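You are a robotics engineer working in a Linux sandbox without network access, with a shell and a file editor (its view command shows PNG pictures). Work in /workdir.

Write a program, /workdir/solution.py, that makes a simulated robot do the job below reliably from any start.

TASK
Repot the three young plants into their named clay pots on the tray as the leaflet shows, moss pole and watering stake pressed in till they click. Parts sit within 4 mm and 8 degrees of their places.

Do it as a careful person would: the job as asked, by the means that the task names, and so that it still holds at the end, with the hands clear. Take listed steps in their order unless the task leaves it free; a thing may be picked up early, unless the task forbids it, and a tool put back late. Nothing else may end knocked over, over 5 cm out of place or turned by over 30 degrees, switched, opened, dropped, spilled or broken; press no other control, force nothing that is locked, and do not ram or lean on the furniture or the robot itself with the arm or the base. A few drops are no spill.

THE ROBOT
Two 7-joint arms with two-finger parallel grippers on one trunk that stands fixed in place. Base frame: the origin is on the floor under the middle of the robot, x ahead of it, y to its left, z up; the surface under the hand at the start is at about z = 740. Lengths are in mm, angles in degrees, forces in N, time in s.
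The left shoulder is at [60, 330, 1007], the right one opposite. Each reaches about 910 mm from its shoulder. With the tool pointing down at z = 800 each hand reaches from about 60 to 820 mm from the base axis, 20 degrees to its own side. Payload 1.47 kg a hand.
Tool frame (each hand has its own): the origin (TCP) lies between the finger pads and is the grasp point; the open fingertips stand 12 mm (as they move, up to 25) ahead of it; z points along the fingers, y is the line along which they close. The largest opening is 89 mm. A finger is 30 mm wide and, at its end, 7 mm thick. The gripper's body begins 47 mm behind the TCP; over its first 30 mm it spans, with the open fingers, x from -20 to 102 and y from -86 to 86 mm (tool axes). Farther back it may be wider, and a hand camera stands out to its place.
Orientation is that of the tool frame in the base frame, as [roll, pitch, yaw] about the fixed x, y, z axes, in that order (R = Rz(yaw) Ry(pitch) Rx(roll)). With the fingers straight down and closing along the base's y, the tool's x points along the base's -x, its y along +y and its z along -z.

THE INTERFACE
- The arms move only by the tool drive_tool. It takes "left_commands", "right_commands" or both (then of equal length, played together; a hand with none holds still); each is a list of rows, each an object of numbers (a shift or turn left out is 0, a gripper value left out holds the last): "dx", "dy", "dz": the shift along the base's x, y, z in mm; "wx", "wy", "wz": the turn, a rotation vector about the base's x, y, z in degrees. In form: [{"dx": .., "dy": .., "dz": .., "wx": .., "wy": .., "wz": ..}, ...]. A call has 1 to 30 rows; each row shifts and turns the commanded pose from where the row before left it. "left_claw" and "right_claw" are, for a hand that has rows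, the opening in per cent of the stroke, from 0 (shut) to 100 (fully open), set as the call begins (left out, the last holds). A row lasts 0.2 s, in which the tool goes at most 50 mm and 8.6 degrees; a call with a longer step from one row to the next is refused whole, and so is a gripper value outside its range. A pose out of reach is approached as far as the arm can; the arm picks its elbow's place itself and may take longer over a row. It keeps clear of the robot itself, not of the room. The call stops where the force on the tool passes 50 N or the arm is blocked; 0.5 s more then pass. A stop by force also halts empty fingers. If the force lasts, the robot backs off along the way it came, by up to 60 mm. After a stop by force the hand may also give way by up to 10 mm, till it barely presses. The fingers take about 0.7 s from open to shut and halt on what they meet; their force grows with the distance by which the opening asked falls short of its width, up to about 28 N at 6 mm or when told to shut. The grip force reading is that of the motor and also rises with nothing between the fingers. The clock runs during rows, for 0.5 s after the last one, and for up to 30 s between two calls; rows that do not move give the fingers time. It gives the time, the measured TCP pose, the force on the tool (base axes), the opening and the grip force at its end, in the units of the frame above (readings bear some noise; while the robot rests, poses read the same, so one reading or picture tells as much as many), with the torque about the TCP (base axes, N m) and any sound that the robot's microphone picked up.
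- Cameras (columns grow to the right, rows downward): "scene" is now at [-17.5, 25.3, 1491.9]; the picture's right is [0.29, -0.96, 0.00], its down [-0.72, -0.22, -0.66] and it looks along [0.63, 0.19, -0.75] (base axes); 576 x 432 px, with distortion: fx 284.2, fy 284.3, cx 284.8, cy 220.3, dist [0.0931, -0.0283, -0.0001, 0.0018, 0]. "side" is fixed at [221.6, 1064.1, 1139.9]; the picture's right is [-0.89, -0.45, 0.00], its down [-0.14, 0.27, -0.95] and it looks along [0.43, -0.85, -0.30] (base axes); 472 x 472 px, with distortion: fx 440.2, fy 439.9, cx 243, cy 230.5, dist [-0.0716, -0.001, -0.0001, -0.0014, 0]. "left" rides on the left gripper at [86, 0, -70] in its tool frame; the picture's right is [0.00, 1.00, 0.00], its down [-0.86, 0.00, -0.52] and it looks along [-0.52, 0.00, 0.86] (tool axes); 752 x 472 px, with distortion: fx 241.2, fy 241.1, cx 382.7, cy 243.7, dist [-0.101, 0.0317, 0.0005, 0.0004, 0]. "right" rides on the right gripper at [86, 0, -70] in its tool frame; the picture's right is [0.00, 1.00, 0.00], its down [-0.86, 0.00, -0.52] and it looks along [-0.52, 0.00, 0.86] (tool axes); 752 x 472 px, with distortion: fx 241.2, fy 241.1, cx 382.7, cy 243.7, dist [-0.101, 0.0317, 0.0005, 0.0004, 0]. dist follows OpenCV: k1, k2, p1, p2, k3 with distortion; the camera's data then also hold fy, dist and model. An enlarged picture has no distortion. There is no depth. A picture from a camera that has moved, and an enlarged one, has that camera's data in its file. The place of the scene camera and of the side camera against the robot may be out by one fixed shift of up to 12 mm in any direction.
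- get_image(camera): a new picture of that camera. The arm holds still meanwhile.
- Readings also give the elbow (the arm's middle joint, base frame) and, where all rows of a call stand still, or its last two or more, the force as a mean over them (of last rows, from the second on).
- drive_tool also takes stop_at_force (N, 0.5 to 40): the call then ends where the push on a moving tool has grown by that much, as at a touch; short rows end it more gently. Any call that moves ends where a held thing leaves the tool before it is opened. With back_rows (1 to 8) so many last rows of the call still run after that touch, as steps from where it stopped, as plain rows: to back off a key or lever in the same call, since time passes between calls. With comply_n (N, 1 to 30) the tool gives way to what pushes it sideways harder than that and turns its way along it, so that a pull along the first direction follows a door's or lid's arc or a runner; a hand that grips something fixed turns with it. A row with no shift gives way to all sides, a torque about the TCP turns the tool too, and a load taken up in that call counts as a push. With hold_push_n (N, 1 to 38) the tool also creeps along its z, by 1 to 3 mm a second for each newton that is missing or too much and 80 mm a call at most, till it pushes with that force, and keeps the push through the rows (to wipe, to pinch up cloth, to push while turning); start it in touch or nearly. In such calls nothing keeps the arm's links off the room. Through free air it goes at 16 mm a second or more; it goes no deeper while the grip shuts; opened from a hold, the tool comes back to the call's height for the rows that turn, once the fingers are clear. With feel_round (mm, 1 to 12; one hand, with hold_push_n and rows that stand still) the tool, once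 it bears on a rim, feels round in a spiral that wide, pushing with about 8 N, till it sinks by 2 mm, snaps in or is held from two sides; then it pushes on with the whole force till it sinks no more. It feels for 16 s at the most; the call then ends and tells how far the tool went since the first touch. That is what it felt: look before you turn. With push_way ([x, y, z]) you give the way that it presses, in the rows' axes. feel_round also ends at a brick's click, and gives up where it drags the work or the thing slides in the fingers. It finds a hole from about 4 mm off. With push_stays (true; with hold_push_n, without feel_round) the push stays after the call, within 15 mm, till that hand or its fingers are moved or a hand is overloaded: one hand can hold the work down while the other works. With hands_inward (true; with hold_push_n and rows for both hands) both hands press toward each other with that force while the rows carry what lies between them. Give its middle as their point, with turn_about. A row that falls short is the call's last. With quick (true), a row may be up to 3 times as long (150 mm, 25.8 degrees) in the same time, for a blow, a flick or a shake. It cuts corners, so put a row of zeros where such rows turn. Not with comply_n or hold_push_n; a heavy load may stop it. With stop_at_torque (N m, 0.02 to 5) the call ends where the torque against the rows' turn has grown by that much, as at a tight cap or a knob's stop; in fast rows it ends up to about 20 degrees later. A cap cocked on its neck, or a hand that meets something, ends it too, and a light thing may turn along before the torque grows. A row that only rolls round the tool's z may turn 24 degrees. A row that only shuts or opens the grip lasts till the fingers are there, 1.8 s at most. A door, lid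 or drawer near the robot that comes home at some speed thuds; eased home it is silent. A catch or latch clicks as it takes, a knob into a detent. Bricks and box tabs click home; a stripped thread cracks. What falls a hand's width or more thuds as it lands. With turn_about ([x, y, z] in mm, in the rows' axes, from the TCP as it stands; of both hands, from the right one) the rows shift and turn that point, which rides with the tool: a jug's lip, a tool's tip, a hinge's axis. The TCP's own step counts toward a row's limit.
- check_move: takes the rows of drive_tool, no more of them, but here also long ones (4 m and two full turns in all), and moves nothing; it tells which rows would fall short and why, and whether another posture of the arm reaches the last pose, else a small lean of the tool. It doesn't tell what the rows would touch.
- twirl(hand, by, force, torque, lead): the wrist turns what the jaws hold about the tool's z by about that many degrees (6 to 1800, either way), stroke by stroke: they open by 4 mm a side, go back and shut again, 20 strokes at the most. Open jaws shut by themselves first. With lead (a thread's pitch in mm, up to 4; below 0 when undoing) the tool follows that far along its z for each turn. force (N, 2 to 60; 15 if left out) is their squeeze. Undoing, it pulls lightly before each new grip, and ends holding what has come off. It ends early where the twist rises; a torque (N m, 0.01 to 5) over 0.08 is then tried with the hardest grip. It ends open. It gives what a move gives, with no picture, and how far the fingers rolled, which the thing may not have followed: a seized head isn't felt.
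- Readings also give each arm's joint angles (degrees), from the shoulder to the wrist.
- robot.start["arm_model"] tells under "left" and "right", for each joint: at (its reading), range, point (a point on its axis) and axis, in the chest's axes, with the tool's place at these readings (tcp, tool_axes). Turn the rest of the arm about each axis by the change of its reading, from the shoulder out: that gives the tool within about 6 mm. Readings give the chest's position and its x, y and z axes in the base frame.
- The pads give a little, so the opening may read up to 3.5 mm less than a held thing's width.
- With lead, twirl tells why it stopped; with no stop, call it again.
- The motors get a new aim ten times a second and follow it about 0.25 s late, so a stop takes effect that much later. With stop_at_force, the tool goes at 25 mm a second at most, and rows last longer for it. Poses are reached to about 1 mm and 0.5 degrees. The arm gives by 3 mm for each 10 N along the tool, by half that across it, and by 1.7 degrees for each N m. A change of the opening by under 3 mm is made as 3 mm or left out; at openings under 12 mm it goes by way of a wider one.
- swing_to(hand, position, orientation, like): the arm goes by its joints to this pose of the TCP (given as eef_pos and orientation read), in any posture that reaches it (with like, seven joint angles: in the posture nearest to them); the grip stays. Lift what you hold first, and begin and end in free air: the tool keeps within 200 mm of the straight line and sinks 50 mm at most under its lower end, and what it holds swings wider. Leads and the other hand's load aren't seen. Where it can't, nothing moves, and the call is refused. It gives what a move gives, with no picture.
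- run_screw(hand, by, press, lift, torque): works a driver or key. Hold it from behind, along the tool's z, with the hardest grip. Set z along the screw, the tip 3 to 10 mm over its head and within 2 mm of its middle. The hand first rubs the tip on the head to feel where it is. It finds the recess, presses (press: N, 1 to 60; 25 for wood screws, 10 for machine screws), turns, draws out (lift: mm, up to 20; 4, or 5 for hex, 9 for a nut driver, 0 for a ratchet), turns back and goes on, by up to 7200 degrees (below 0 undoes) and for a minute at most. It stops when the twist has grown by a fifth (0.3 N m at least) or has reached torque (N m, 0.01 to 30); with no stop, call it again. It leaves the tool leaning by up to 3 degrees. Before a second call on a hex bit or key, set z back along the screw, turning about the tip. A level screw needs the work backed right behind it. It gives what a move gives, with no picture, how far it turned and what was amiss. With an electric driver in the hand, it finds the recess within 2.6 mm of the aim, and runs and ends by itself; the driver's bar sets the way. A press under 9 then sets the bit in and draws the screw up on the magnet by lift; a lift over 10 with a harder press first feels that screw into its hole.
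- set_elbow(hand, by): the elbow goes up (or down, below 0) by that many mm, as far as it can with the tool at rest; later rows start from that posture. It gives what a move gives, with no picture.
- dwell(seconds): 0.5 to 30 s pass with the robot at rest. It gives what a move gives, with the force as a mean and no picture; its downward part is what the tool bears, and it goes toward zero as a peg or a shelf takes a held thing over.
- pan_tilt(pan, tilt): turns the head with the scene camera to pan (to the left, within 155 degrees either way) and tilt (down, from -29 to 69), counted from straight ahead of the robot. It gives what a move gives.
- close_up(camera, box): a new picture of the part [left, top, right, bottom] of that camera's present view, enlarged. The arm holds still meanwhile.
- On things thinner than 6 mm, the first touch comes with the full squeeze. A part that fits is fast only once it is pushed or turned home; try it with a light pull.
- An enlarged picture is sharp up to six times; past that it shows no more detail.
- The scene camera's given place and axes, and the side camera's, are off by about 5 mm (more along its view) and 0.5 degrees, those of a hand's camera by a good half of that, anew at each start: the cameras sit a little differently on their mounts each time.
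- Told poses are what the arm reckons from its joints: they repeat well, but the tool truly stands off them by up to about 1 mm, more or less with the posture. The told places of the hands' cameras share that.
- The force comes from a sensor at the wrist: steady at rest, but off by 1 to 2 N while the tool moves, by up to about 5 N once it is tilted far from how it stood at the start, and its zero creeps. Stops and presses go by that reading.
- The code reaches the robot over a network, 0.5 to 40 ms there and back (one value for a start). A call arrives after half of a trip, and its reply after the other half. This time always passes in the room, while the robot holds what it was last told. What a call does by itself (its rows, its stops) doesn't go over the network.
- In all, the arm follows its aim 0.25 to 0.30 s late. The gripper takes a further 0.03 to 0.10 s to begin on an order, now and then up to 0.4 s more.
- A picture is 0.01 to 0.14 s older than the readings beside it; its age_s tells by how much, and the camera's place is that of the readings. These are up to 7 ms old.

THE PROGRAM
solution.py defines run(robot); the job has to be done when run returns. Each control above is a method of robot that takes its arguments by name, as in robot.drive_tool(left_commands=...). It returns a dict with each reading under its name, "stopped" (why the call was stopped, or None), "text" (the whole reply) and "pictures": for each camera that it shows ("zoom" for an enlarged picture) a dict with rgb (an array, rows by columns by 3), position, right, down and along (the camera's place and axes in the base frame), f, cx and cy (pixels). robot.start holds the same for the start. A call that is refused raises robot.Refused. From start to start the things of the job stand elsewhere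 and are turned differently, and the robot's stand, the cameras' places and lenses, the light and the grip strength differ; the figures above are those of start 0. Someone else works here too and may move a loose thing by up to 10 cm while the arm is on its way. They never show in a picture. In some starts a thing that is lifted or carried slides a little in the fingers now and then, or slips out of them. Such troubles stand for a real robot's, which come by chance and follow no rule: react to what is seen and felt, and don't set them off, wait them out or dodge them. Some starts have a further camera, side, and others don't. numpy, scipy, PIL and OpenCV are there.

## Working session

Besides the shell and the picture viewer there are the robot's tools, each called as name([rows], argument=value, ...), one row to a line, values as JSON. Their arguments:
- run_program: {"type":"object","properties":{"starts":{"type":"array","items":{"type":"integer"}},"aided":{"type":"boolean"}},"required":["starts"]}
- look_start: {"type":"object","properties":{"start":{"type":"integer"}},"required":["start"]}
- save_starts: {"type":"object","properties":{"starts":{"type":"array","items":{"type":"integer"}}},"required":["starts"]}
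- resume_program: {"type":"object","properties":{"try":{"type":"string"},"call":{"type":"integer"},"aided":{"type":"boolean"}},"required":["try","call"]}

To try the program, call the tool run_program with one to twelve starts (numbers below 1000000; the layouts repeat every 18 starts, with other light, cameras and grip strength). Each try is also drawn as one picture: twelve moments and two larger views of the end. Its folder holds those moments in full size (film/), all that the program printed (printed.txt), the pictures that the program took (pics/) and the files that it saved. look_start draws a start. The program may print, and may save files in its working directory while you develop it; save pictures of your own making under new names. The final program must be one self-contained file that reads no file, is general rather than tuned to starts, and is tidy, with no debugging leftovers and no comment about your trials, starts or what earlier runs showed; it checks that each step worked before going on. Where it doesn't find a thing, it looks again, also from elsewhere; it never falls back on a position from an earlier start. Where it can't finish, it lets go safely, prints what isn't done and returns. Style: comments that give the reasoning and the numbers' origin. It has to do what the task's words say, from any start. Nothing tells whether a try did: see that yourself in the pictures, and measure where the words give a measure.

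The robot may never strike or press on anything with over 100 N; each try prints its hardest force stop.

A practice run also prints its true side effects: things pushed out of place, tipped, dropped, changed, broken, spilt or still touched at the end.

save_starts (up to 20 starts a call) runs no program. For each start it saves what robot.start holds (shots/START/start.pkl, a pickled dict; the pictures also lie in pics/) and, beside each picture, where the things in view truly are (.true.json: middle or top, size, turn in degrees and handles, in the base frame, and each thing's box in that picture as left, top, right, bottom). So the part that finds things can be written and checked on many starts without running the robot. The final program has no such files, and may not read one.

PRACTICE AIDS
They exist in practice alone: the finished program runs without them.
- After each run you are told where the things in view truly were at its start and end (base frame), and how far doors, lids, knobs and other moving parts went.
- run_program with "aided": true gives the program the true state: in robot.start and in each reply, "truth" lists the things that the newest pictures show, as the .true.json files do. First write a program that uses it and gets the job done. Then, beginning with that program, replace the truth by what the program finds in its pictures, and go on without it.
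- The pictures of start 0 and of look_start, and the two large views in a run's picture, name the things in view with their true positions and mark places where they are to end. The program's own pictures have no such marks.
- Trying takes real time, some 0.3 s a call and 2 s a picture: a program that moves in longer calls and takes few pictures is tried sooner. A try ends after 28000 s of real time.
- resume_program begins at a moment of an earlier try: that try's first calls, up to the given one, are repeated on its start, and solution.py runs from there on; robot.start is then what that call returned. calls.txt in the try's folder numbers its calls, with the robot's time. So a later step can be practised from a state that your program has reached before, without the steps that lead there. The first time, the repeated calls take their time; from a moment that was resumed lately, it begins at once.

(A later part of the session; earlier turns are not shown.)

```bash
cd /workdir && cat src/10_geometry.py src/40_camera.py src/45_fit.py src/65_hands.py
```

```text
from collections import namedtuple
from functools import lru_cache, partial
from itertools import islice, permutations

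import cv2
import numpy as np
from scipy import ndimage
from scipy.optimize import least_squares
from scipy.spatial import cKDTree
from scipy.spatial.transform import Rotation

UP = np.array([0.0, 0.0, 1.0])


# ---------------------------------------------------------------- poses (4 x 4, mm)

def rot(axis, degrees):
    return Rotation.from_rotvec(np.radians(degrees) * np.asarray(axis, float)).as_matrix()


def rot_z(degrees):
    c, s = np.cos(np.radians(degrees)), np.sin(np.radians(degrees))
    return np.array([[c, -s, 0], [s, c, 0], [0, 0, 1.0]])


def pose(position=(0, 0, 0), axes=None):
    T = np.eye(4)
    T[:3, 3] = position
    if axes is not None:
        T[:3, :3] = axes
    return T


def upright(x, y, z, yaw=0.0):
    return pose((x, y, z), rot_z(yaw))


def inverse(T):
    return pose(-T[:3, :3].T @ T[:3, 3], T[:3, :3].T)


def apply(T, points):
    return np.asarray(points, float) @ T[:3, :3].T + T[:3, 3]


def shifted(T, by):
    return pose(T[:3, 3] + by, T[:3, :3])


def yaw_of(T):
    return np.degrees(np.arctan2(T[1, 0] - T[0, 1], T[0, 0] + T[1, 1]))


def lean_of(T):
    return np.degrees(np.arccos(np.clip(T[2, 2], -1, 1)))


def turn_between(A, B):
    """Rotation vector (degrees, base axes) that takes the axes of A to those of B."""
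    return Rotation.from_matrix(B[:3, :3] @ A[:3, :3].T).as_rotvec(degrees=True)


def wrap(angle, period=360.0):
    return (angle + period / 2) % period - period / 2


def unit(v):
    return v / np.maximum(np.linalg.norm(v, axis=-1, keepdims=True), 1e-12)


def norm(v):
    return float(np.linalg.norm(v))


def heading(degrees):
    return np.array([np.cos(np.radians(degrees)), np.sin(np.radians(degrees)), 0.0])


def bearing(v):
    return np.degrees(np.arctan2(v[1], v[0]))


def tool_axes(azimuth, tilt, roll=0.0):
    """Fingers leaning by tilt from straight down toward azimuth. At roll 0 they close level
    and the camera is on the near, lower side; at roll 180 it is on top."""
    return rot_z(azimuth) @ rot((0, 1, 0), -tilt) @ rot_z(roll) @ np.diag([-1.0, 1.0, -1.0])


def ring(radius, z=0.0, count=48, centre=(0, 0)):
    a = np.arange(count) * 2 * np.pi / count
    return np.c_[centre[0] + radius * np.cos(a), centre[1] + radius * np.sin(a), np.full(count, float(z))]


# ---------------------------------------------------------------- pictures

class View:
    """A picture with its camera. place is the pose of the axes right, down, along; screens are the balls of the
    gripper, of which the camera's own housing doesn't count.
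    Colours are kept as logarithms: their differences don't depend on exposure or colour cast."""

    def __init__(self, picture, place=None, screens=np.zeros((0, 4))):
        axes = np.array([picture["right"], picture["down"], picture["along"]], float).T
        self.place = pose(picture["position"], Rotation.from_matrix(axes).as_matrix()) if place is None else place
        self.screens = screens[np.linalg.norm(screens[:, :3] - self.eye, axis=1) > 45]
        self.focal = np.array([picture["f"], picture.get("fy", picture["f"])], float)
        self.centre = np.array([picture["cx"], picture["cy"]], float)
        self.dist = np.array(picture.get("dist", np.zeros(5)), float)
        self.tone = np.log(cv2.GaussianBlur(np.asarray(picture["rgb"], np.float32), (0, 0), 0.7) + 25)

    @property
    def eye(self):
        return self.place[:3, 3]

    def pixels(self, points):
        """Pixels of points in the base frame; those behind or far beside the lens come out off the picture."""
        local = (np.asarray(points, float) - self.eye) @ self.place[:3, :3]
        depth = np.maximum(local[..., 2], 1e-3)
        x, y = local[..., 0] / depth, local[..., 1] / depth
        r2 = x * x + y * y
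        k1, k2, p1, p2, k3 = self.dist
        wide = r2 > (5.0 if k2 >= 0 else 2.5)
        r2 = np.where(wide, 0, r2)
        gain = 1 + r2 * (k1 + r2 * (k2 + r2 * k3))
        bent = np.stack([x * gain + 2 * p1 * x * y + p2 * (r2 + 2 * x * x),
                         y * gain + p1 * (r2 + 2 * y * y) + 2 * p2 * x * y], -1)
        return np.where(wide[..., None], -1e4, bent * self.focal + self.centre)

    def rays(self, pixels):
        matrix = np.array([[self.focal[0], 0, self.centre[0]], [0, self.focal[1], self.centre[1]], [0, 0, 1]])
        flat = cv2.undistortPointsIter(np.asarray(pixels, float).reshape(-1, 1, 2), matrix, self.dist, None, None,
                                       (cv2.TERM_CRITERIA_COUNT, 30, 0)).reshape(-1, 2)
        return unit(np.c_[flat, np.ones(len(flat))] @ self.place[:3, :3].T)

    def inside(self, pixels, margin=2.0):
        return np.all((pixels >= margin) & (pixels <= np.array(self.tone.shape[1::-1]) - 1 - margin), axis=-1)

    def colours(self, pixels):
        flat = np.asarray(pixels, np.float32).reshape(-1, 2)
        padded = np.resize(flat, (len(flat) // 1000 + 1, 1000, 2))
        out = cv2.remap(self.tone, padded, None, cv2.INTER_LINEAR, borderMode=cv2.BORDER_REPLICATE)
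        return out.reshape(-1, 3)[:len(flat)].reshape(np.shape(pixels)[:-1] + (3,))

    def scale(self, point):
        """Millimetres to a pixel at that point."""
        return norm(point - self.eye) / self.focal[0]

    def shows(self, points, balls=np.zeros((0, 4))):
        """Which points are in the picture, with neither the gripper nor any of the balls well in front of them."""
        balls = np.vstack([self.screens, balls])
        ranges, centres = np.linalg.norm(points - self.eye, axis=1)[:, None], balls[:, :3] - self.eye
        along = (points - self.eye) / ranges @ centres.T
        crossed = (np.sum(centres ** 2, 1) - along ** 2 < balls[:, 3] ** 2) & (along > 0) & (along < ranges - 12)
        return self.inside(self.pixels(points)) & ~crossed.any(1)


# ---------------------------------------------------------------- fitting known outlines to pictures
# An outline is an array of rows: a point, the direction of the edge, the outward direction across it, and the
# kind of contrast: weights on (inside - outside) of the log red, green and blue; with ANY, every change counts.

LIGHT, WARM, GREEN, TEAL, ANY = np.array([(1 / 3, 1 / 3, 1 / 3), (1, 0, -1), (-0.5, 1, -0.5), (-1, 0.6, 0.4), (0, 0, 0)])
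NO_EDGES = np.zeros((0, 12))


def circle_edge(radius, z, kind, count=48, centre=(0, 0)):
    outward = ring(1.0, 0.0, count)
    return np.c_[ring(radius, z, count, centre), np.cross(UP, outward), outward, np.tile(kind, (count, 1))]


def line_edge(start, end, across, kind, count=12):
    start, end = np.array(start, float), np.array(end, float)
    return np.c_[np.linspace(start, end, count), np.tile(np.r_[unit(end - start), across, kind], (count, 1))]


def box_edges(length, width, z, kind, corner=4.0, spacing=8.0):
    sides = [(np.array(d), a, b) for d, a, b in (((1, 0, 0), length, width), ((-1, 0, 0), length, width),
                                                 ((0, 1, 0), width, length), ((0, -1, 0), width, length))]
    return np.vstack([line_edge(*(d * a / 2 + way * (b / 2 - corner) * np.cross(UP, d) + z * UP for way in (1, -1)), d, kind,
                                int(b / spacing)) for d, a, b in sides])


def flank_edges(eye, foot, top, kind, count=12, centre=(0, 0)):
    """The two sides of an upright cone, (radius, z) at its foot and top, as seen from eye."""
    (r0, z0), (r1, z1) = foot, top
    middle = np.array([*centre, 0.0])
    cosine = (r0 + (r1 - r0) * (eye[2] - z0) / (z1 - z0)) / max(norm((eye - middle)[:2]), 1e-6)
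    if abs(cosine) > 0.9:
        return NO_EDGES
    sides = [heading(bearing(eye - middle) + way * np.degrees(np.arccos(cosine))) for way in (1, -1)]
    return np.vstack([line_edge(middle + r0 * d + z0 * UP, middle + r1 * d + z1 * UP, d, kind, count) for d in sides])


def facing(eye, edges, flare=0.0):
    """Which edges have their wall turned to the eye. The wall widens upward by flare (mm a mm)."""
    return np.sum((eye - edges[:, :3]) * (edges[:, 6:9] - flare * UP), 1) > 0


def contrast(change, kind):
    return np.where(np.any(kind, axis=-1), np.sum(change * kind, -1), np.linalg.norm(change, axis=-1) / np.sqrt(3))


def edge_normals(view, T, outline):
    """The outline's pixels, and there the edge's direction and its outward normal."""
    points = apply(T, outline[:, :3])
    pixels = view.pixels(points)
    tangent, across = (view.pixels(points + 0.3 * outline[:, k:k + 3] @ T[:3, :3].T) - pixels for k in (3, 6))
    normal = unit(tangent)[:, ::-1] * (1, -1)
    return pixels, unit(tangent), normal * np.where(np.sum(normal * across, 1) < 0, -1, 1)[:, None]


def find_edges(view, T, outline, reach):
    """The nearest clear edge within reach pixels of each point of the outline: (pixel, normal, found)."""
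    pixels, tangent, normal = edge_normals(view, T, outline)
    steps = np.arange(-reach - 2.0, reach + 2.1)
    along = pixels[:, None] + steps[None, :, None] * normal[:, None]
    colour = sum(view.colours(along + k * tangent[:, None]) for k in (-1.5, 0, 1.5)) / 3
    strength = contrast(colour[:, :-2] - colour[:, 2:], outline[:, None, 9:])
    before, here, after = strength[:, :-2], strength[:, 1:-1], strength[:, 2:]
    # 0.03 is about three times the grain; past 0.3 a stronger edge is no likelier to be the right one.
    peak = (here >= before) & (here > after) & (here > 0.03)
    merit = np.where(peak, np.sqrt(np.clip(here, 0, 0.3)) * np.exp(-(steps[2:-2] / reach) ** 2), 0)
    best = np.arange(len(merit)), merit.argmax(1)
    a, b, c = before[best], here[best], after[best]
    offset = steps[2:-2][best[1]] + np.clip(0.5 * (a - c) / np.minimum(a - 2 * b + c, -1e-9), -0.5, 0.5)
    return pixels + offset[:, None] * normal, normal, merit.max(1) > 0


def match(sights, T):
    """From 0 to 1, how much of the outlines has a clear edge of the right kind under it."""
    marks = []
    for view, outline in sights:
        pixels, _, normal = edge_normals(view, T, outline)
        gap = np.clip(1.2 / view.scale(T[:3, 3]), 1.5, 3.0)
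        change = view.colours(pixels - gap * normal) - view.colours(pixels + gap * normal)
        marks.append(np.clip((contrast(change, outline[:, 9:]) - 0.04) / 0.1, 0, 1))
    return float(np.concatenate(marks).mean())


def nudged(T, change, pivot):
    """T shifted by change[:3] and turned by change[3:] (degrees, base axes) about the point pivot."""
    turn = Rotation.from_rotvec(np.radians(change[3:])).as_matrix()
    return pose(pivot + change[:3] + turn @ (T[:3, 3] - pivot), turn @ T[:3, :3])


def fit_outline(sights, T, spread, reaches, pivot=None):
    """Moves T till each (view, outline) of sights lies on its picture's edges. spread is how far each of the six
    freedoms may be off (mm, degrees about pivot); reaches are the search widths in mm, round by round.
    Gives the pose and the share of the outline that met an edge."""
    sights = [(view, outline) for view, outline in sights if len(outline)]
    pivot = T[:3, 3] if pivot is None else pivot
    spread, change = np.maximum(np.array(spread, float), 1e-3), np.zeros(6)
    for reach in reaches:
        now, matches = nudged(T, change, pivot), []
        for view, outline in sights:
            size = view.scale(apply(now, outline[:, :3].mean(0)))
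            target, normal, found = find_edges(view, now, outline, int(np.clip(np.ceil(reach / size), 2, 60)))
            matches.append((view, outline[found, :3], target[found], normal[found], size))
        if sum(len(match[1]) for match in matches) < 12:
            return T, 0.0

        def misses(trial):
            """In pixels, but no finer than the half millimetre to which the outlines are known."""
            at = nudged(T, trial, pivot)
            return np.concatenate([np.sum((view.pixels(apply(at, points)) - target) * normal, 1) * size / max(size, 0.5)
                                   for view, points, target, normal, size in matches])

        for softness in reach * np.array([1.2, 0.6, 0.3]):
            miss = misses(change)
            slope = np.stack([(misses(change + 0.02 * step) - miss) / 0.02 for step in np.eye(6)], 1)
            weight = 0.25 / (1 + (miss / max(softness, 1.2)) ** 2) ** 2
            change = change - np.linalg.solve(slope.T @ (slope * weight[:, None]) + np.diag(spread ** -2.0),
                                              slope.T @ (weight * miss) + change / spread ** 2)
    T = nudged(T, change, pivot)
    return T, match(sights, T)


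def search(sights, T, span, step, turns=(0.0,), count=1):
    """Tries the outlines at every shift of T within span (x, y) and every one of the turns, on the pictures laid flat
    at the edges' heights. Gives the count best poses: starts for a fit that are free of false edges nearby."""
    half, gap = np.ceil(np.asarray(span) * np.ones(2) / step).astype(int), max(0.9 * step, 1.5)
    scores = np.zeros((len(turns), *(2 * half + 1)), np.float32)
    axes = np.array([rot_z(yaw_of(T) + turn)[:2].T for turn in turns]) / step
    for view, outline in sights:
        levels, members = np.unique(np.c_[(outline[:, 2] / step).round(), outline[:, 9:]], axis=0, return_inverse=True)
        for k, (z, *kind) in enumerate(levels):
            edges = outline[members.ravel() == k]
            cells = np.round(np.stack([(edges[:, :3] + way * gap * edges[:, 6:9]) @ axes for way in (-1, 1)], 2)).astype(int)
            low, high = cells.min((0, 1, 2)), cells.max((0, 1, 2))
            grid = np.stack(np.meshgrid(*map(np.arange, low - half, high + half + 1), [z], indexing="ij"), -1)[:, :, 0]
            plan = view.colours(view.pixels(step * grid + T[:3, 3])) @ np.float32(kind if any(kind) else LIGHT)
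            for score, pairs in zip(scores, cells - low):
                for pair in pairs:
                    change = np.subtract(*(plan[i:i + score.shape[0], j:j + score.shape[1]] for i, j in pair))
                    score += np.clip(change if any(kind) else np.abs(change), -0.15, 0.25)
    best = scores.max(0)
    peaks = np.argwhere(best == ndimage.maximum_filter(best, int(30 / step) | 1))
    peaks = peaks[np.argsort(-best[tuple(peaks.T)])[:count]]
    return [upright(*T[:2, 3] + step * (peak - half), T[2, 3], yaw_of(T) + turns[scores[(slice(None), *peak)].argmax()]) for peak in peaks]


# ---------------------------------------------------------------- moving a hand

class Trouble(Exception):
    """A step did not go as it should."""


class Hand:
    STROKE = 88.8

    def __init__(self, rig, name, side):
        self.rig, self.name, self.side = rig, name, side
        self.kinematics = Kinematics(rig.state["arm_model"][name], np.array(rig.state["chest position"]))
        self.gape = self.STROKE
        # The part in the fingers, its pose in the tool's frame, and the pose to back out to from round a part.
        self.load, self.hold, self.exit = None, None, None
        self.clicked = False
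        # Beside the bench, where the arm hides nothing from the head and is out of the other's way.
        self.rest = pose((220, 800 * side, 1130), tool_axes(65 * side, 20, 90 * side))

    def reading(self, key):
        return np.array(self.rig.state[f"{self.name}_{key}"], float)

    @property
    def tool(self):
        return pose(self.reading("eef_pos"), Rotation.from_euler("xyz", self.reading("orientation"), degrees=True).as_matrix())

    @property
    def angles(self):
        return self.reading("joint angles")

    @property
    def opening(self):
        return float(self.reading("opening"))

    @property
    def at_rest(self):
        return norm(self.tool[:3, 3] - self.rest[:3, 3]) < 20

    def balls(self):
        if self.load is None:
            return hand_balls(self.gape)
        return np.vstack([hand_balls(round(self.opening)), placed(self.hold, self.load.balls)[0]])

    def call(self, rows, **options):
        self.rig.state = self.rig.robot.drive_tool(**{self.name + "_commands": rows}, **options)
        self.clicked |= any(line.startswith("heard") and "snap" in line for line in self.rig.state["text"].splitlines())
        if self.load is not None:
            self.load.T = self.tool @ self.hold
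            # Even a plant that hangs by a stalk reads over 2 mm.
            if self.opening < 1:
                lost, self.load.T, self.load = self.load, None, None
                raise Trouble(f"the {lost.name} slipped out of the fingers")
        return self.rig.state["stopped"]

    def drive(self, tools, **options):
        """Through the poses, one a row, and one row at rest. Gives why it was stopped, or None."""
        tools = [self.tool, *tools]
        rows = [dict(zip(("dx", "dy", "dz", "wx", "wy", "wz"), np.r_[b[:3, 3] - a[:3, 3], turn_between(a, b)].tolist()))
                for a, b in zip(tools, tools[1:])] + [{}]
        for part in np.array_split(np.array(rows), (len(rows) + 29) // 30):
            stopped = self.call(list(part), **options)
            if stopped:
                return stopped
        return None

    def follow(self, legs, pace=(44.0, 7.8), **options):
        stopped = self.drive([tool for leg in legs for tool in leg.paced(*pace)], **options)
        if stopped:
            raise Trouble(f"the {self.name} arm was stopped: {stopped}")
        if norm(self.tool[:3, 3] - legs[-1].end[:3, 3]) > 8 or norm(turn_between(self.tool, legs[-1].end)) > 4:
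            raise Trouble(f"the {self.name} arm fell short")

    def glide(self, goal, pace=(22.0, 5.0), **options):
        self.follow([Leg(self.tool, goal)], pace, **options)

    def settle(self, goal, within=0.5):
        """A move ends up to 1.5 mm off; a second, short one takes that out."""
        for _ in range(2):
            if norm(self.tool[:3, 3] - goal[:3, 3]) > within or norm(turn_between(self.tool, goal)) > within / 2:
                self.glide(goal)

    def feel(self, goal, force, step=5.0):
        """Straight toward goal till the push grows by force. True if something was touched."""
        if self.drive(Leg(self.tool, goal).steps(step, 2.0), stop_at_force=force):
            return True
        # Against less force the springy arm just stays behind its aim, which then has to be taken back.
        lag = (goal - self.tool)[:3, 3]
        if norm(lag) > 3.5:
            self.drive(Leg(self.tool, shifted(self.tool, -lag)).steps())
        return norm(lag) > 3.5

    def claw(self, gape):
        return {self.name + "_claw": float(np.clip(100 * gape / self.STROKE, 0, 100))}

    def set_claw(self, gape):
        self.gape = gape
        self.call([{}], **self.claw(gape))

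    def swing(self, angles):
        goal = self.kinematics.chain(angles)[0]
        orientation = Rotation.from_matrix(goal[:3, :3]).as_euler("xyz", degrees=True)
        self.rig.state = self.rig.robot.swing_to(hand=self.name, position=goal[:3, 3].tolist(),
                                                 orientation=orientation.tolist(), like=np.array(angles).tolist())
        if self.rig.state["stopped"]:
            raise Trouble(f"the {self.name} arm was stopped: {self.rig.state['stopped']}")
```

```bash
cd /workdir && cat src/50_things.py
```

```text
# ---------------------------------------------------------------- the parts
# Sizes are measured on close pictures. Each part's frame stands at the middle of its foot.

BENCH = 740.0


def lathe(profile, centre=(0, 0), spacing=4.0):
    """Surface points of a profile [(radius, z), ...] turned about the vertical."""
    steps = [np.linspace(a, b, int(norm(np.subtract(a, b)) / spacing) + 2)[:-1] for a, b in zip(profile, profile[1:])]
    return np.vstack([ring(r, z, int(2 * np.pi * r / spacing) + 1, centre) for r, z in np.vstack(steps + [profile[-1:]])])


def sheet(corner, edge_a, edge_b, spacing=5.0):
    a, b = (np.linspace(0, 1, int(norm(edge) / spacing) + 2) for edge in (edge_a, edge_b))
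    return (np.array(corner, float) + a[:, None, None] * np.array(edge_a) + b[None, :, None] * np.array(edge_b)).reshape(-1, 3)


def walls(length, width, height, spacing=5.0):
    corners = np.array([(1, 1, 0), (-1, 1, 0), (-1, -1, 0), (1, -1, 0), (1, 1, 0)]) * (length / 2, width / 2, 0)
    return np.vstack([sheet(a, b - a, height * UP, spacing) for a, b in zip(corners, corners[1:])])


def slab(centre, length, width, height):
    top = sheet((-length / 2, -width / 2, height), (length, 0, 0), (0, width, 0), 14)
    return np.vstack([walls(length, width, height, 14), top]) + (*centre, BENCH)


def stalk(joints, radius=2.6):
    line = np.vstack([np.linspace(a, b, int(norm(np.subtract(a, b)) / 3) + 2) for a, b in zip(joints, joints[1:])])
    return (line[:, None] + ring(radius, 0, 6)).reshape(-1, 3)


def leaf(base, tip, blade):
    """The two halves of a leaf's border, from its stalk to its tip. The blade gives one half in hundredths of the rib:
    along it, across it and out of its plane."""
    rib = np.subtract(tip, base)
    side = unit(np.cross(UP, rib))
    return [base + np.array(blade) / 100 @ np.array([rib, way * norm(rib) * side, np.cross(rib, side)]) for way in (1, -1)]


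def leaf_surface(half):
    border = np.vstack([np.linspace(a, b, 3, endpoint=False) for a, b in zip(half, half[1:])])
    rib = half[-1] - half[0]
    feet = half[0] + np.clip((border - half[0]) @ rib / (rib @ rib) - 0.1, 0, 1)[:, None] * rib
    return np.linspace(feet, border, 7).reshape(-1, 3)


def leaf_edges(half):
    runs = np.diff(half, axis=0)
    outward = np.cross(unit(runs), unit(np.cross(half[:-1] - half[0], runs).sum(0)))
    return np.vstack([np.c_[half[:-1] + share * runs, unit(runs), outward, np.tile(GREEN, (len(runs), 1))] for share in (0.12, 0.37, 0.63, 0.88)])


def first_hit(eye, points, triangles):
    """Where the ray from the eye to each point first meets a triangle, in parts of its length; inf where it meets none."""
    corners = triangles - eye
    weights = np.einsum("tij,nj->nti", np.linalg.pinv(corners.transpose(0, 2, 1)), points - eye)
    return np.where((weights > 0).all(-1), 1 / np.maximum(weights.sum(-1), 1e-9), np.inf).min(1)


def as_balls(points, radius=2.0, grain=11.0):
    _, first = np.unique(np.round(points / grain), axis=0, return_index=True)
    return np.c_[points[first], np.full(len(first), radius)]


class Thing:
    """A part on the bench; T is its pose as last seen. A part that is carried also has: slack, how much wider
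    than the grip the fingers stand on the way in and out; lifts, the rise that frees it on the bench and in
    a holder; turns, the yaws that look alike; guarded, the height over its place from which it is aimed; entry, the
    height at which it is past all that it could land on; drop, how far it has to fall. sure is the match from which
    it counts as seen, swivel how many degrees it may well turn in the fingers, noise how many millimetres its place
    there is seen amiss, and sunk how much of it a holder hides."""

    turns, round = (0.0,), False
    drop, guarded, entry, sure, swivel, noise, sunk = 0.0, 16.0, 5.5, 0.5, 0.2, 2.5, 0.0
    screens = np.zeros((0, 4))

    def __init__(self, name, cloud):
        self.name, self.cloud, self.balls = name, cloud, as_balls(cloud)
        self.T, self.table = None, None

    @property
    def at(self):
        return self.T[:3, 3]

    def points(self):
        return apply(self.T, self.cloud)

    def outline(self, eye):
        """The edges that a camera at eye (in the part's frame) should see."""
        return np.vstack(self.edges(eye))

    def lift_at(self, T):
        """The straight rise that frees the part where it stands, at T."""
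        return self.lifts[int(T[2, 3] > BENCH + 7)]

    def grip_table(self):
        """The tool's poses on the part, the width between the fingers, and how much each grip is disliked."""
        if self.table is None:
            self.table = [np.array(column, float) for column in zip(*self.grips())]
        return self.table

    def shun(self, k):
        """After trouble with a grip, another is tried first."""
        self.grip_table()[2][k] += 8


class Tray(Thing):
    """Its x runs to the right along the rings, as in the leaflet."""

    PITCH, FLOOR = 135.0, 4.0

    def __init__(self):
        rings = [lathe([(38, 4), (40, 12), (45, 12)], (k * self.PITCH, 0)) for k in (-1, 0, 1)]
        super().__init__("tray", np.vstack([walls(410, 125, 20), *rings]))

    def edges(self, eye):
        rim, foot = box_edges(411.5, 126.5, 19, TEAL, 20), box_edges(405, 120, 2, TEAL, 20)
        return [rim[~facing(eye, rim, 0.15)], foot[facing(eye, foot, 0.15)],
                *(circle_edge(radius, 12, way * LIGHT, 24, (k * self.PITCH, 0)) for radius, way in ((45, 1), (40, -1)) for k in (-1, 0, 1))]

    def ring(self, k):
        return self.T @ pose((k * self.PITCH, 0, self.FLOOR))

    @staticmethod
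    def bears(T, point):
        """Whether the point is over the floor of a tray at T."""
        return bool(np.all(np.abs(apply(inverse(T), point)[:2]) < (200, 60)))


class Pack(Thing):
    """Its x runs from the elephant ear's cup to the monstera's."""

    PITCH, FLOOR = 115.0, 8.0

    def __init__(self):
        cups = [lathe([(35, 4), (44, 68), (47.5, 71), (47, 75), (44, 75)], (k * self.PITCH, 0)) for k in (-1, 0, 1)]
        super().__init__("nursery pack", np.vstack([walls(322, 85, 4), *cups]))
        self.screens = np.array([(k * self.PITCH, 0, z, 41 + z / 10) for k in (-1, 0, 1) for z in (20, 45)])

    def edges(self, eye):
        rims = np.vstack([circle_edge(48, 74, -LIGHT, 32, (k * self.PITCH, 0)) for k in (-1, 0, 1)])
        plate = box_edges(322, 85, 2, -LIGHT)
        return [rims[~facing(eye, rims, 0.13)], plate[facing(eye, plate, -0.15)]]

    def cup(self, k):
        return self.T @ pose((k * self.PITCH, 0, self.FLOOR))


class Block(Thing):
    """Its x runs from the stake's hole to the pole's."""

    def __init__(self):
        top = sheet((-52, -20, 38), np.array([104, 0, 0]), np.array([0, 40, 0]))
        super().__init__("cane block", np.vstack([walls(116, 60, 5), walls(104, 40, 38), top]))

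    def edges(self, eye):
        top, base = box_edges(104, 44, 38, WARM, spacing=5), box_edges(116, 60, 3, WARM, spacing=5)
        return [top[~facing(eye, top, -0.2)], base[facing(eye, base, -0.2)]]

    def hole(self, k):
        return self.T @ pose((30 * k, 0, 6))


class Leaflet(Thing):
    """An A3 card that leans back on a stand; only its place matters. Its x runs to the right along its lower edge."""

    SLOPE = np.array([0.0, 134.0, 265.0])

    def __init__(self):
        super().__init__("leaflet", np.vstack([sheet((-212, 0, 0), (424, 0, 0), edge, 8) for edge in (self.SLOPE, (0, 193, 0))]))

    def edges(self, eye):
        sides = [line_edge((way * 210, 3, 6), (way * 210, 0, 0) + 0.4 * self.SLOPE, (way, 0, 0), LIGHT) for way in (1, -1)]
        return [line_edge((-205, 0, 1), (205, 0, 1), (0, -1, 0), LIGHT, 40), *sides]


class Pot(Thing):
    """Too wide for the jaws, so it is pinched by its rim. Its two labels face its y and -y;
    their lettering reaches that many degrees to either side."""

    FLOOR, HEIGHT = 5.0, 101.0
    round = True
    slack, lifts, turns = (22, 16), (35.0, 35.0), (0.0, 180.0)

    def __init__(self, name, lettering):
        self.lettering = lettering
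        super().__init__(name, lathe([(0, 8), (31, 8), (48.7, 100), (53, 101), (54.5, 98), (54, 82), (49, 81), (35.7, 0)]))

    def edges(self, eye):
        outer, foot = circle_edge(54.6, 99.4, ANY, 72), circle_edge(35.7, 0, ANY)
        return [outer[~facing(eye, outer, 0.1)], circle_edge(49, 100.6, -LIGHT, 72), foot[facing(eye, foot, 0.3)],
                flank_edges(eye, (37.3, 8), (45.3, 57), ANY)]

    def grips(self):
        """The pads lie along the wall, which leans by 10 degrees; about their normal the hand may tilt freely."""
        for azimuth in range(0, 360, 15):
            for tilt in (0, 15, -15, 30, -30, 45, -45):
                for roll in (0, 180):
                    axes = rot((1, 0, 0), -10) @ tool_axes(0, tilt, roll)
                    yield upright(0, 0, 0, azimuth) @ pose((0, 50.3, 95), axes), 10, (tilt / 40) ** 2


class Disc(Thing):
    THICK = 8.0
    drop, entry, round = 23.0, 10.0, True
    slack, lifts, turns = (20, 7), (35.0, 90.0), np.arange(0.0, 360, 30)

    def __init__(self, name):
        super().__init__(name, lathe([(28, 0), (28, 8), (6, 8), (6, 28), (4, 31), (0, 31)], spacing=3.0))

    def edges(self, eye):
        top, foot = circle_edge(28, self.THICK, LIGHT), circle_edge(28, 2, LIGHT)
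        return [top[~facing(eye, top)], foot[facing(eye, top)]]

    def grips(self):
        """The fingertips take only the top 10 mm of the peg, so that they reach as deep into the pot as can be."""
        for azimuth in range(0, 360, 30):
            for tilt in (0, 8, 16, 24, 40, 55, 65):
                for roll in (0, 180):
                    axes = tool_axes(azimuth, tilt, roll)
                    yield pose((0, 0, 21 + tilt / 7), axes) @ pose((0, 0, tilt / 5.5 - tip_reach(12))), 12, (tilt / 30) ** 2


class Plant(Thing):
    """A root ball with a stout stub to hold it by; the leaves lean toward its -y."""

    SOCKET, SEAT = (0.0, 22.0), 40.0
    guarded, entry, sure, swivel, noise = 36.0, 16.0, 0.42, 3.0, 4.6
    slack, lifts = (22, 30), (40.0, 105.0)

    def __init__(self, name, stub, top, girths, blade, shoots, holds):
        self.stub, self.top, self.girths, self.holds = stub, top, girths, holds
        self.joints = [np.array(joints, float) for joints, _ in shoots]
        halves = [half for joints, tip in shoots for half in leaf(joints[-1], tip, blade)]
        self.borders = np.vstack([leaf_edges(half) for half in halves])
        self.leaves = np.vstack([leaf_surface(half) for half in halves])
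        self.facets = np.array([(0.9 * half[0] + 0.1 * half[-1], a, b) for half in halves for a, b in zip(half, half[1:])])
        self.stalks = np.vstack([stalk(joints) for joints in self.joints])
        self.ball = lathe([(0, 0), (30, 0), (41, 68), (36, 74), (0, 76)])
        self.screens = as_balls(lathe([(5, 80), (5, top)], stub), 5.0, 7.0)
        super().__init__(name, np.vstack([self.ball, lathe([(8.5, 72), (8.5, top), (0, top)], stub), self.leaves, self.stalks]))

    def edges(self, eye):
        soil, foot = circle_edge(41.3, 70.5, WARM, 64), circle_edge(29, 0, WARM, 24)
        edges = [soil[~facing(eye, soil, 0.16)], foot[facing(eye, foot, 0.2)], flank_edges(eye, (30.2, 6), (39.2, 62), WARM),
                 flank_edges(eye, (self.girths[0], 84), (self.girths[0], self.top - 12), WARM if self.stub[1] > 0 else GREEN, 12, self.stub)]
        # A leaf that is seen edge-on shows its curl rather than its border.
        slant = np.sum(np.cross(self.borders[:, 3:6], self.borders[:, 6:9]) * unit(eye - self.borders[:, :3]), 1)
        edges.append(self.borders[np.abs(slant) > 0.25])
        if self.stub[1] < 0:
            edges += [circle_edge(radius, 76, way * LIGHT, 24, self.SOCKET) for radius, way in ((11, 1), (7.7, -1))]
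        for joints in self.joints:
            for a, b in zip(joints, joints[1:]):
                side = self.girths[1] * unit(np.cross(b - a, eye - a))
                edges.append(np.vstack([line_edge(a + d, b + d, unit(d), GREEN, int(norm(b - a) / 6) + 2)[1:] for d in (side, -side)]))
        return edges

    def outline(self, eye):
        """Leaves hide what is behind them, and green doesn't show against them."""
        edges = super().outline(eye)
        hit = first_hit(eye, edges[:, :3] + 2.5 * edges[:, 6:9], self.facets)
        return edges[hit > np.where((edges[:, 9:] == GREEN).all(1), 100, 1)]

    def grips(self):
        """The jaws are centred on all that comes between them, stalks included."""
        core = np.vstack([self.stalks, lathe([(8.5, 72), (8.5, self.top)], self.stub, 1.5)])
        for azimuths, tilt, roll, height, beyond, aside, lean, dislike in self.holds:
            for azimuth in azimuths:
                axes = rot(heading(azimuth), lean * np.sign(heading(azimuth)[0])) @ tool_axes(azimuth, tilt, roll)
                tool = pose((*self.stub, height), axes) @ pose((aside, 0, beyond - 24))
                x, y, z = apply(inverse(tool), core).T
                y = y[(np.abs(x) < 15) & (np.abs(z + 3) < 27)]
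                yield tool @ pose((0, (y.min() + y.max()) / 2, 0)), round(np.ptp(y)), dislike


class Cane(Thing):
    """The moss pole or the watering stake: a peg of 32 mm under a body that is held near its top."""

    PEG = 32.0
    guarded, entry, swivel, noise, sunk = 44.0, 22.0, 2.5, 2.0, 30.0
    slack, turns, round = (26, 14), np.arange(0.0, 360, 15), True

    def __init__(self, name, body, lift):
        super().__init__(name, lathe([(0, 0), (5, 4), (5, self.PEG), *body, (0, body[-1][1])], spacing=3.0))
        self.body, (self.radius, self.length) = body, body[-1]
        self.lifts = (50.0, lift)

    def edges(self, eye):
        """Seen from the side, only the lower end tells how far off the cane is and how it leans."""
        top = circle_edge(self.radius + 0.2, self.length, WARM if eye[2] > self.length + 30 else ANY, 32)
        edges = [top[facing(eye, top) == (eye[2] < self.length)],
                 *(flank_edges(eye, a, b, WARM, int((b[1] - a[1]) / 5)) for a, b in zip(self.body, self.body[1:]))]
        if norm(eye[:2]) > 80:
            shoulder = circle_edge(*self.body[0], ANY, 48)
            edges += [shoulder[facing(eye, shoulder, 0.1)], flank_edges(eye, (1, -3.5), (4.6, 7.5), ANY, 7), flank_edges(eye, (4.6, 9), (4.6, 22), ANY, 4)]
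        return edges + [circle_edge(10.5, self.length, -LIGHT, 32)] * bool(self.length < 150 < eye[2])

    def grips(self):
        """The camera should be well to the side, from where it sees the peg."""
        for azimuth in range(0, 360, 15):
            for tilt in (0, 15, 30, 45, 60, 75):
                for roll in (0, 180):
                    tool = pose((0, 0, self.length - 14), tool_axes(azimuth, tilt, roll)) @ pose((0, 0, -5))
                    yield tool, round(2 * self.radius), (tilt / 60) ** 2 + 3 * (norm((tool @ MOUNT)[:2, 3]) < 90)


def make_plants():
    """Each shoot is its stalk's bends and its leaf's tip, triangulated from pictures."""
    return [Plant("monstera", (0, -8), 133, (8.1, 1.8),
                  [(-4, 1, 5), (-20, 7, 2), (-29, 21, 2), (-21, 36, 4), (-8, 43, 3), (11, 46, 1), (36, 45, 4), (65, 32, 2), (100, 0, 0)],
                  [([(-3.5, -13.5, 86), (-10.5, -16, 97), (-16, -19, 110), (-19.5, -22.6, 130), (-22.3, -27, 166)], (-40, -42.5, 126)),
                   ([(3.5, -13.5, 86), (10.5, -16, 97), (16, -19, 110), (19.5, -22.6, 130), (22.3, -27, 175.5)], (40, -42.5, 135.5)),
                   ([(0, -14, 86), (0, -19, 110), (0, -24, 140), (0, -30.2, 211.4)], (0, -58.2, 162.8))],
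                  [((2,), 84, 180, 105, 14, 0, 4.5, 2), ((178,), 80, 180, 106, 14, 0, 4.5, 2),
                   ((44,), 85, 180, 110, 11, 0, 7, 0.5), ((130,), 84, 180, 111, 11, 0, 7, 0), ((-43,), 60, 180, 105, 12, 0, 5, 0),
                   ((43,), 75, 180, 101, 10, 0, 7, 0.5), ((-90,), 45, 180, 114, -0.5, 0, 0, 0)]),
            Plant("money tree", (0, 8), 146, (8.8, 1.55),
                  [(-3, 1, 7), (-21, 28, 1), (-16, 52, -9), (3, 72, -18), (15, 58, -7), (19, 46, 2), (38, 57, -1), (62, 59, -6),
                   (58, 37, 3), (48, 18, 10), (72, 12, 6), (100, 0, 0)],
                  [([(0, 1.5, 129), (-6, -2.6, 135), (-13.5, -9, 148), (-21.5, -18.5, 179.5)], (-44, -46.8, 170.5)),
                   ([(0, 1.5, 129), (6, -2.6, 135), (13, -8, 148), (21.5, -18.5, 189.5)], (44, -46.8, 181)),
                   ([(0, 1.5, 129), (0, -6, 148), (0, -14.5, 175), (0, -26, 212.5)], (0, -62.4, 204))],
                  [(range(-180, 1, 15), 60, 180, 106, 14, 0, 0, 0), (range(-180, 180, 15), 75, 180, 105, 12, 0, 0, 0),
                   (range(-135, -44, 15), 40, 0, 104, 12, 0, 0, 0), (range(-180, 180, 15), 85, 180, 107, 12, 0, 0, 0.5)]),
            Plant("elephant ear", (0, -12), 124, (9.7, 2.8),
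                  [(-6, 2, 0), (-19, 4, 2), (-30, 12, 1), (-35, 23, 1), (-25, 38, 1), (-13, 45, 0), (8, 48, 0), (32, 47, 1), (59, 35, 0), (100, 0, 0)],
                  [([(-1, -21, 82), (-4, -23.6, 110), (-6.4, -28, 140), (-8.3, -34.5, 185), (-10.7, -39.5, 229.8)], (-18.1, -57.8, 168.2)),
                   ([(1, -22, 82), (8, -24.5, 110), (13.3, -27.5, 140), (18.1, -34.8, 184.5)], (29, -48.6, 135.3))],
                  [((-81,), 30, 0, 102, 13, 0, 0, 0.5), ((-81,), 45, 0, 104, 11, 0, 0, 0), ((-81,), 60, 180, 105, 11, 0, 0, 0), ((-81,), 75, 180, 106, 10, 0, 0, 0),
                   ((-22,), 72, 180, 108, 13, 0, 4.5, 0.5), ((-3,), 77, 180, 108, 15, 0, 4.5, 0.5)])]
```

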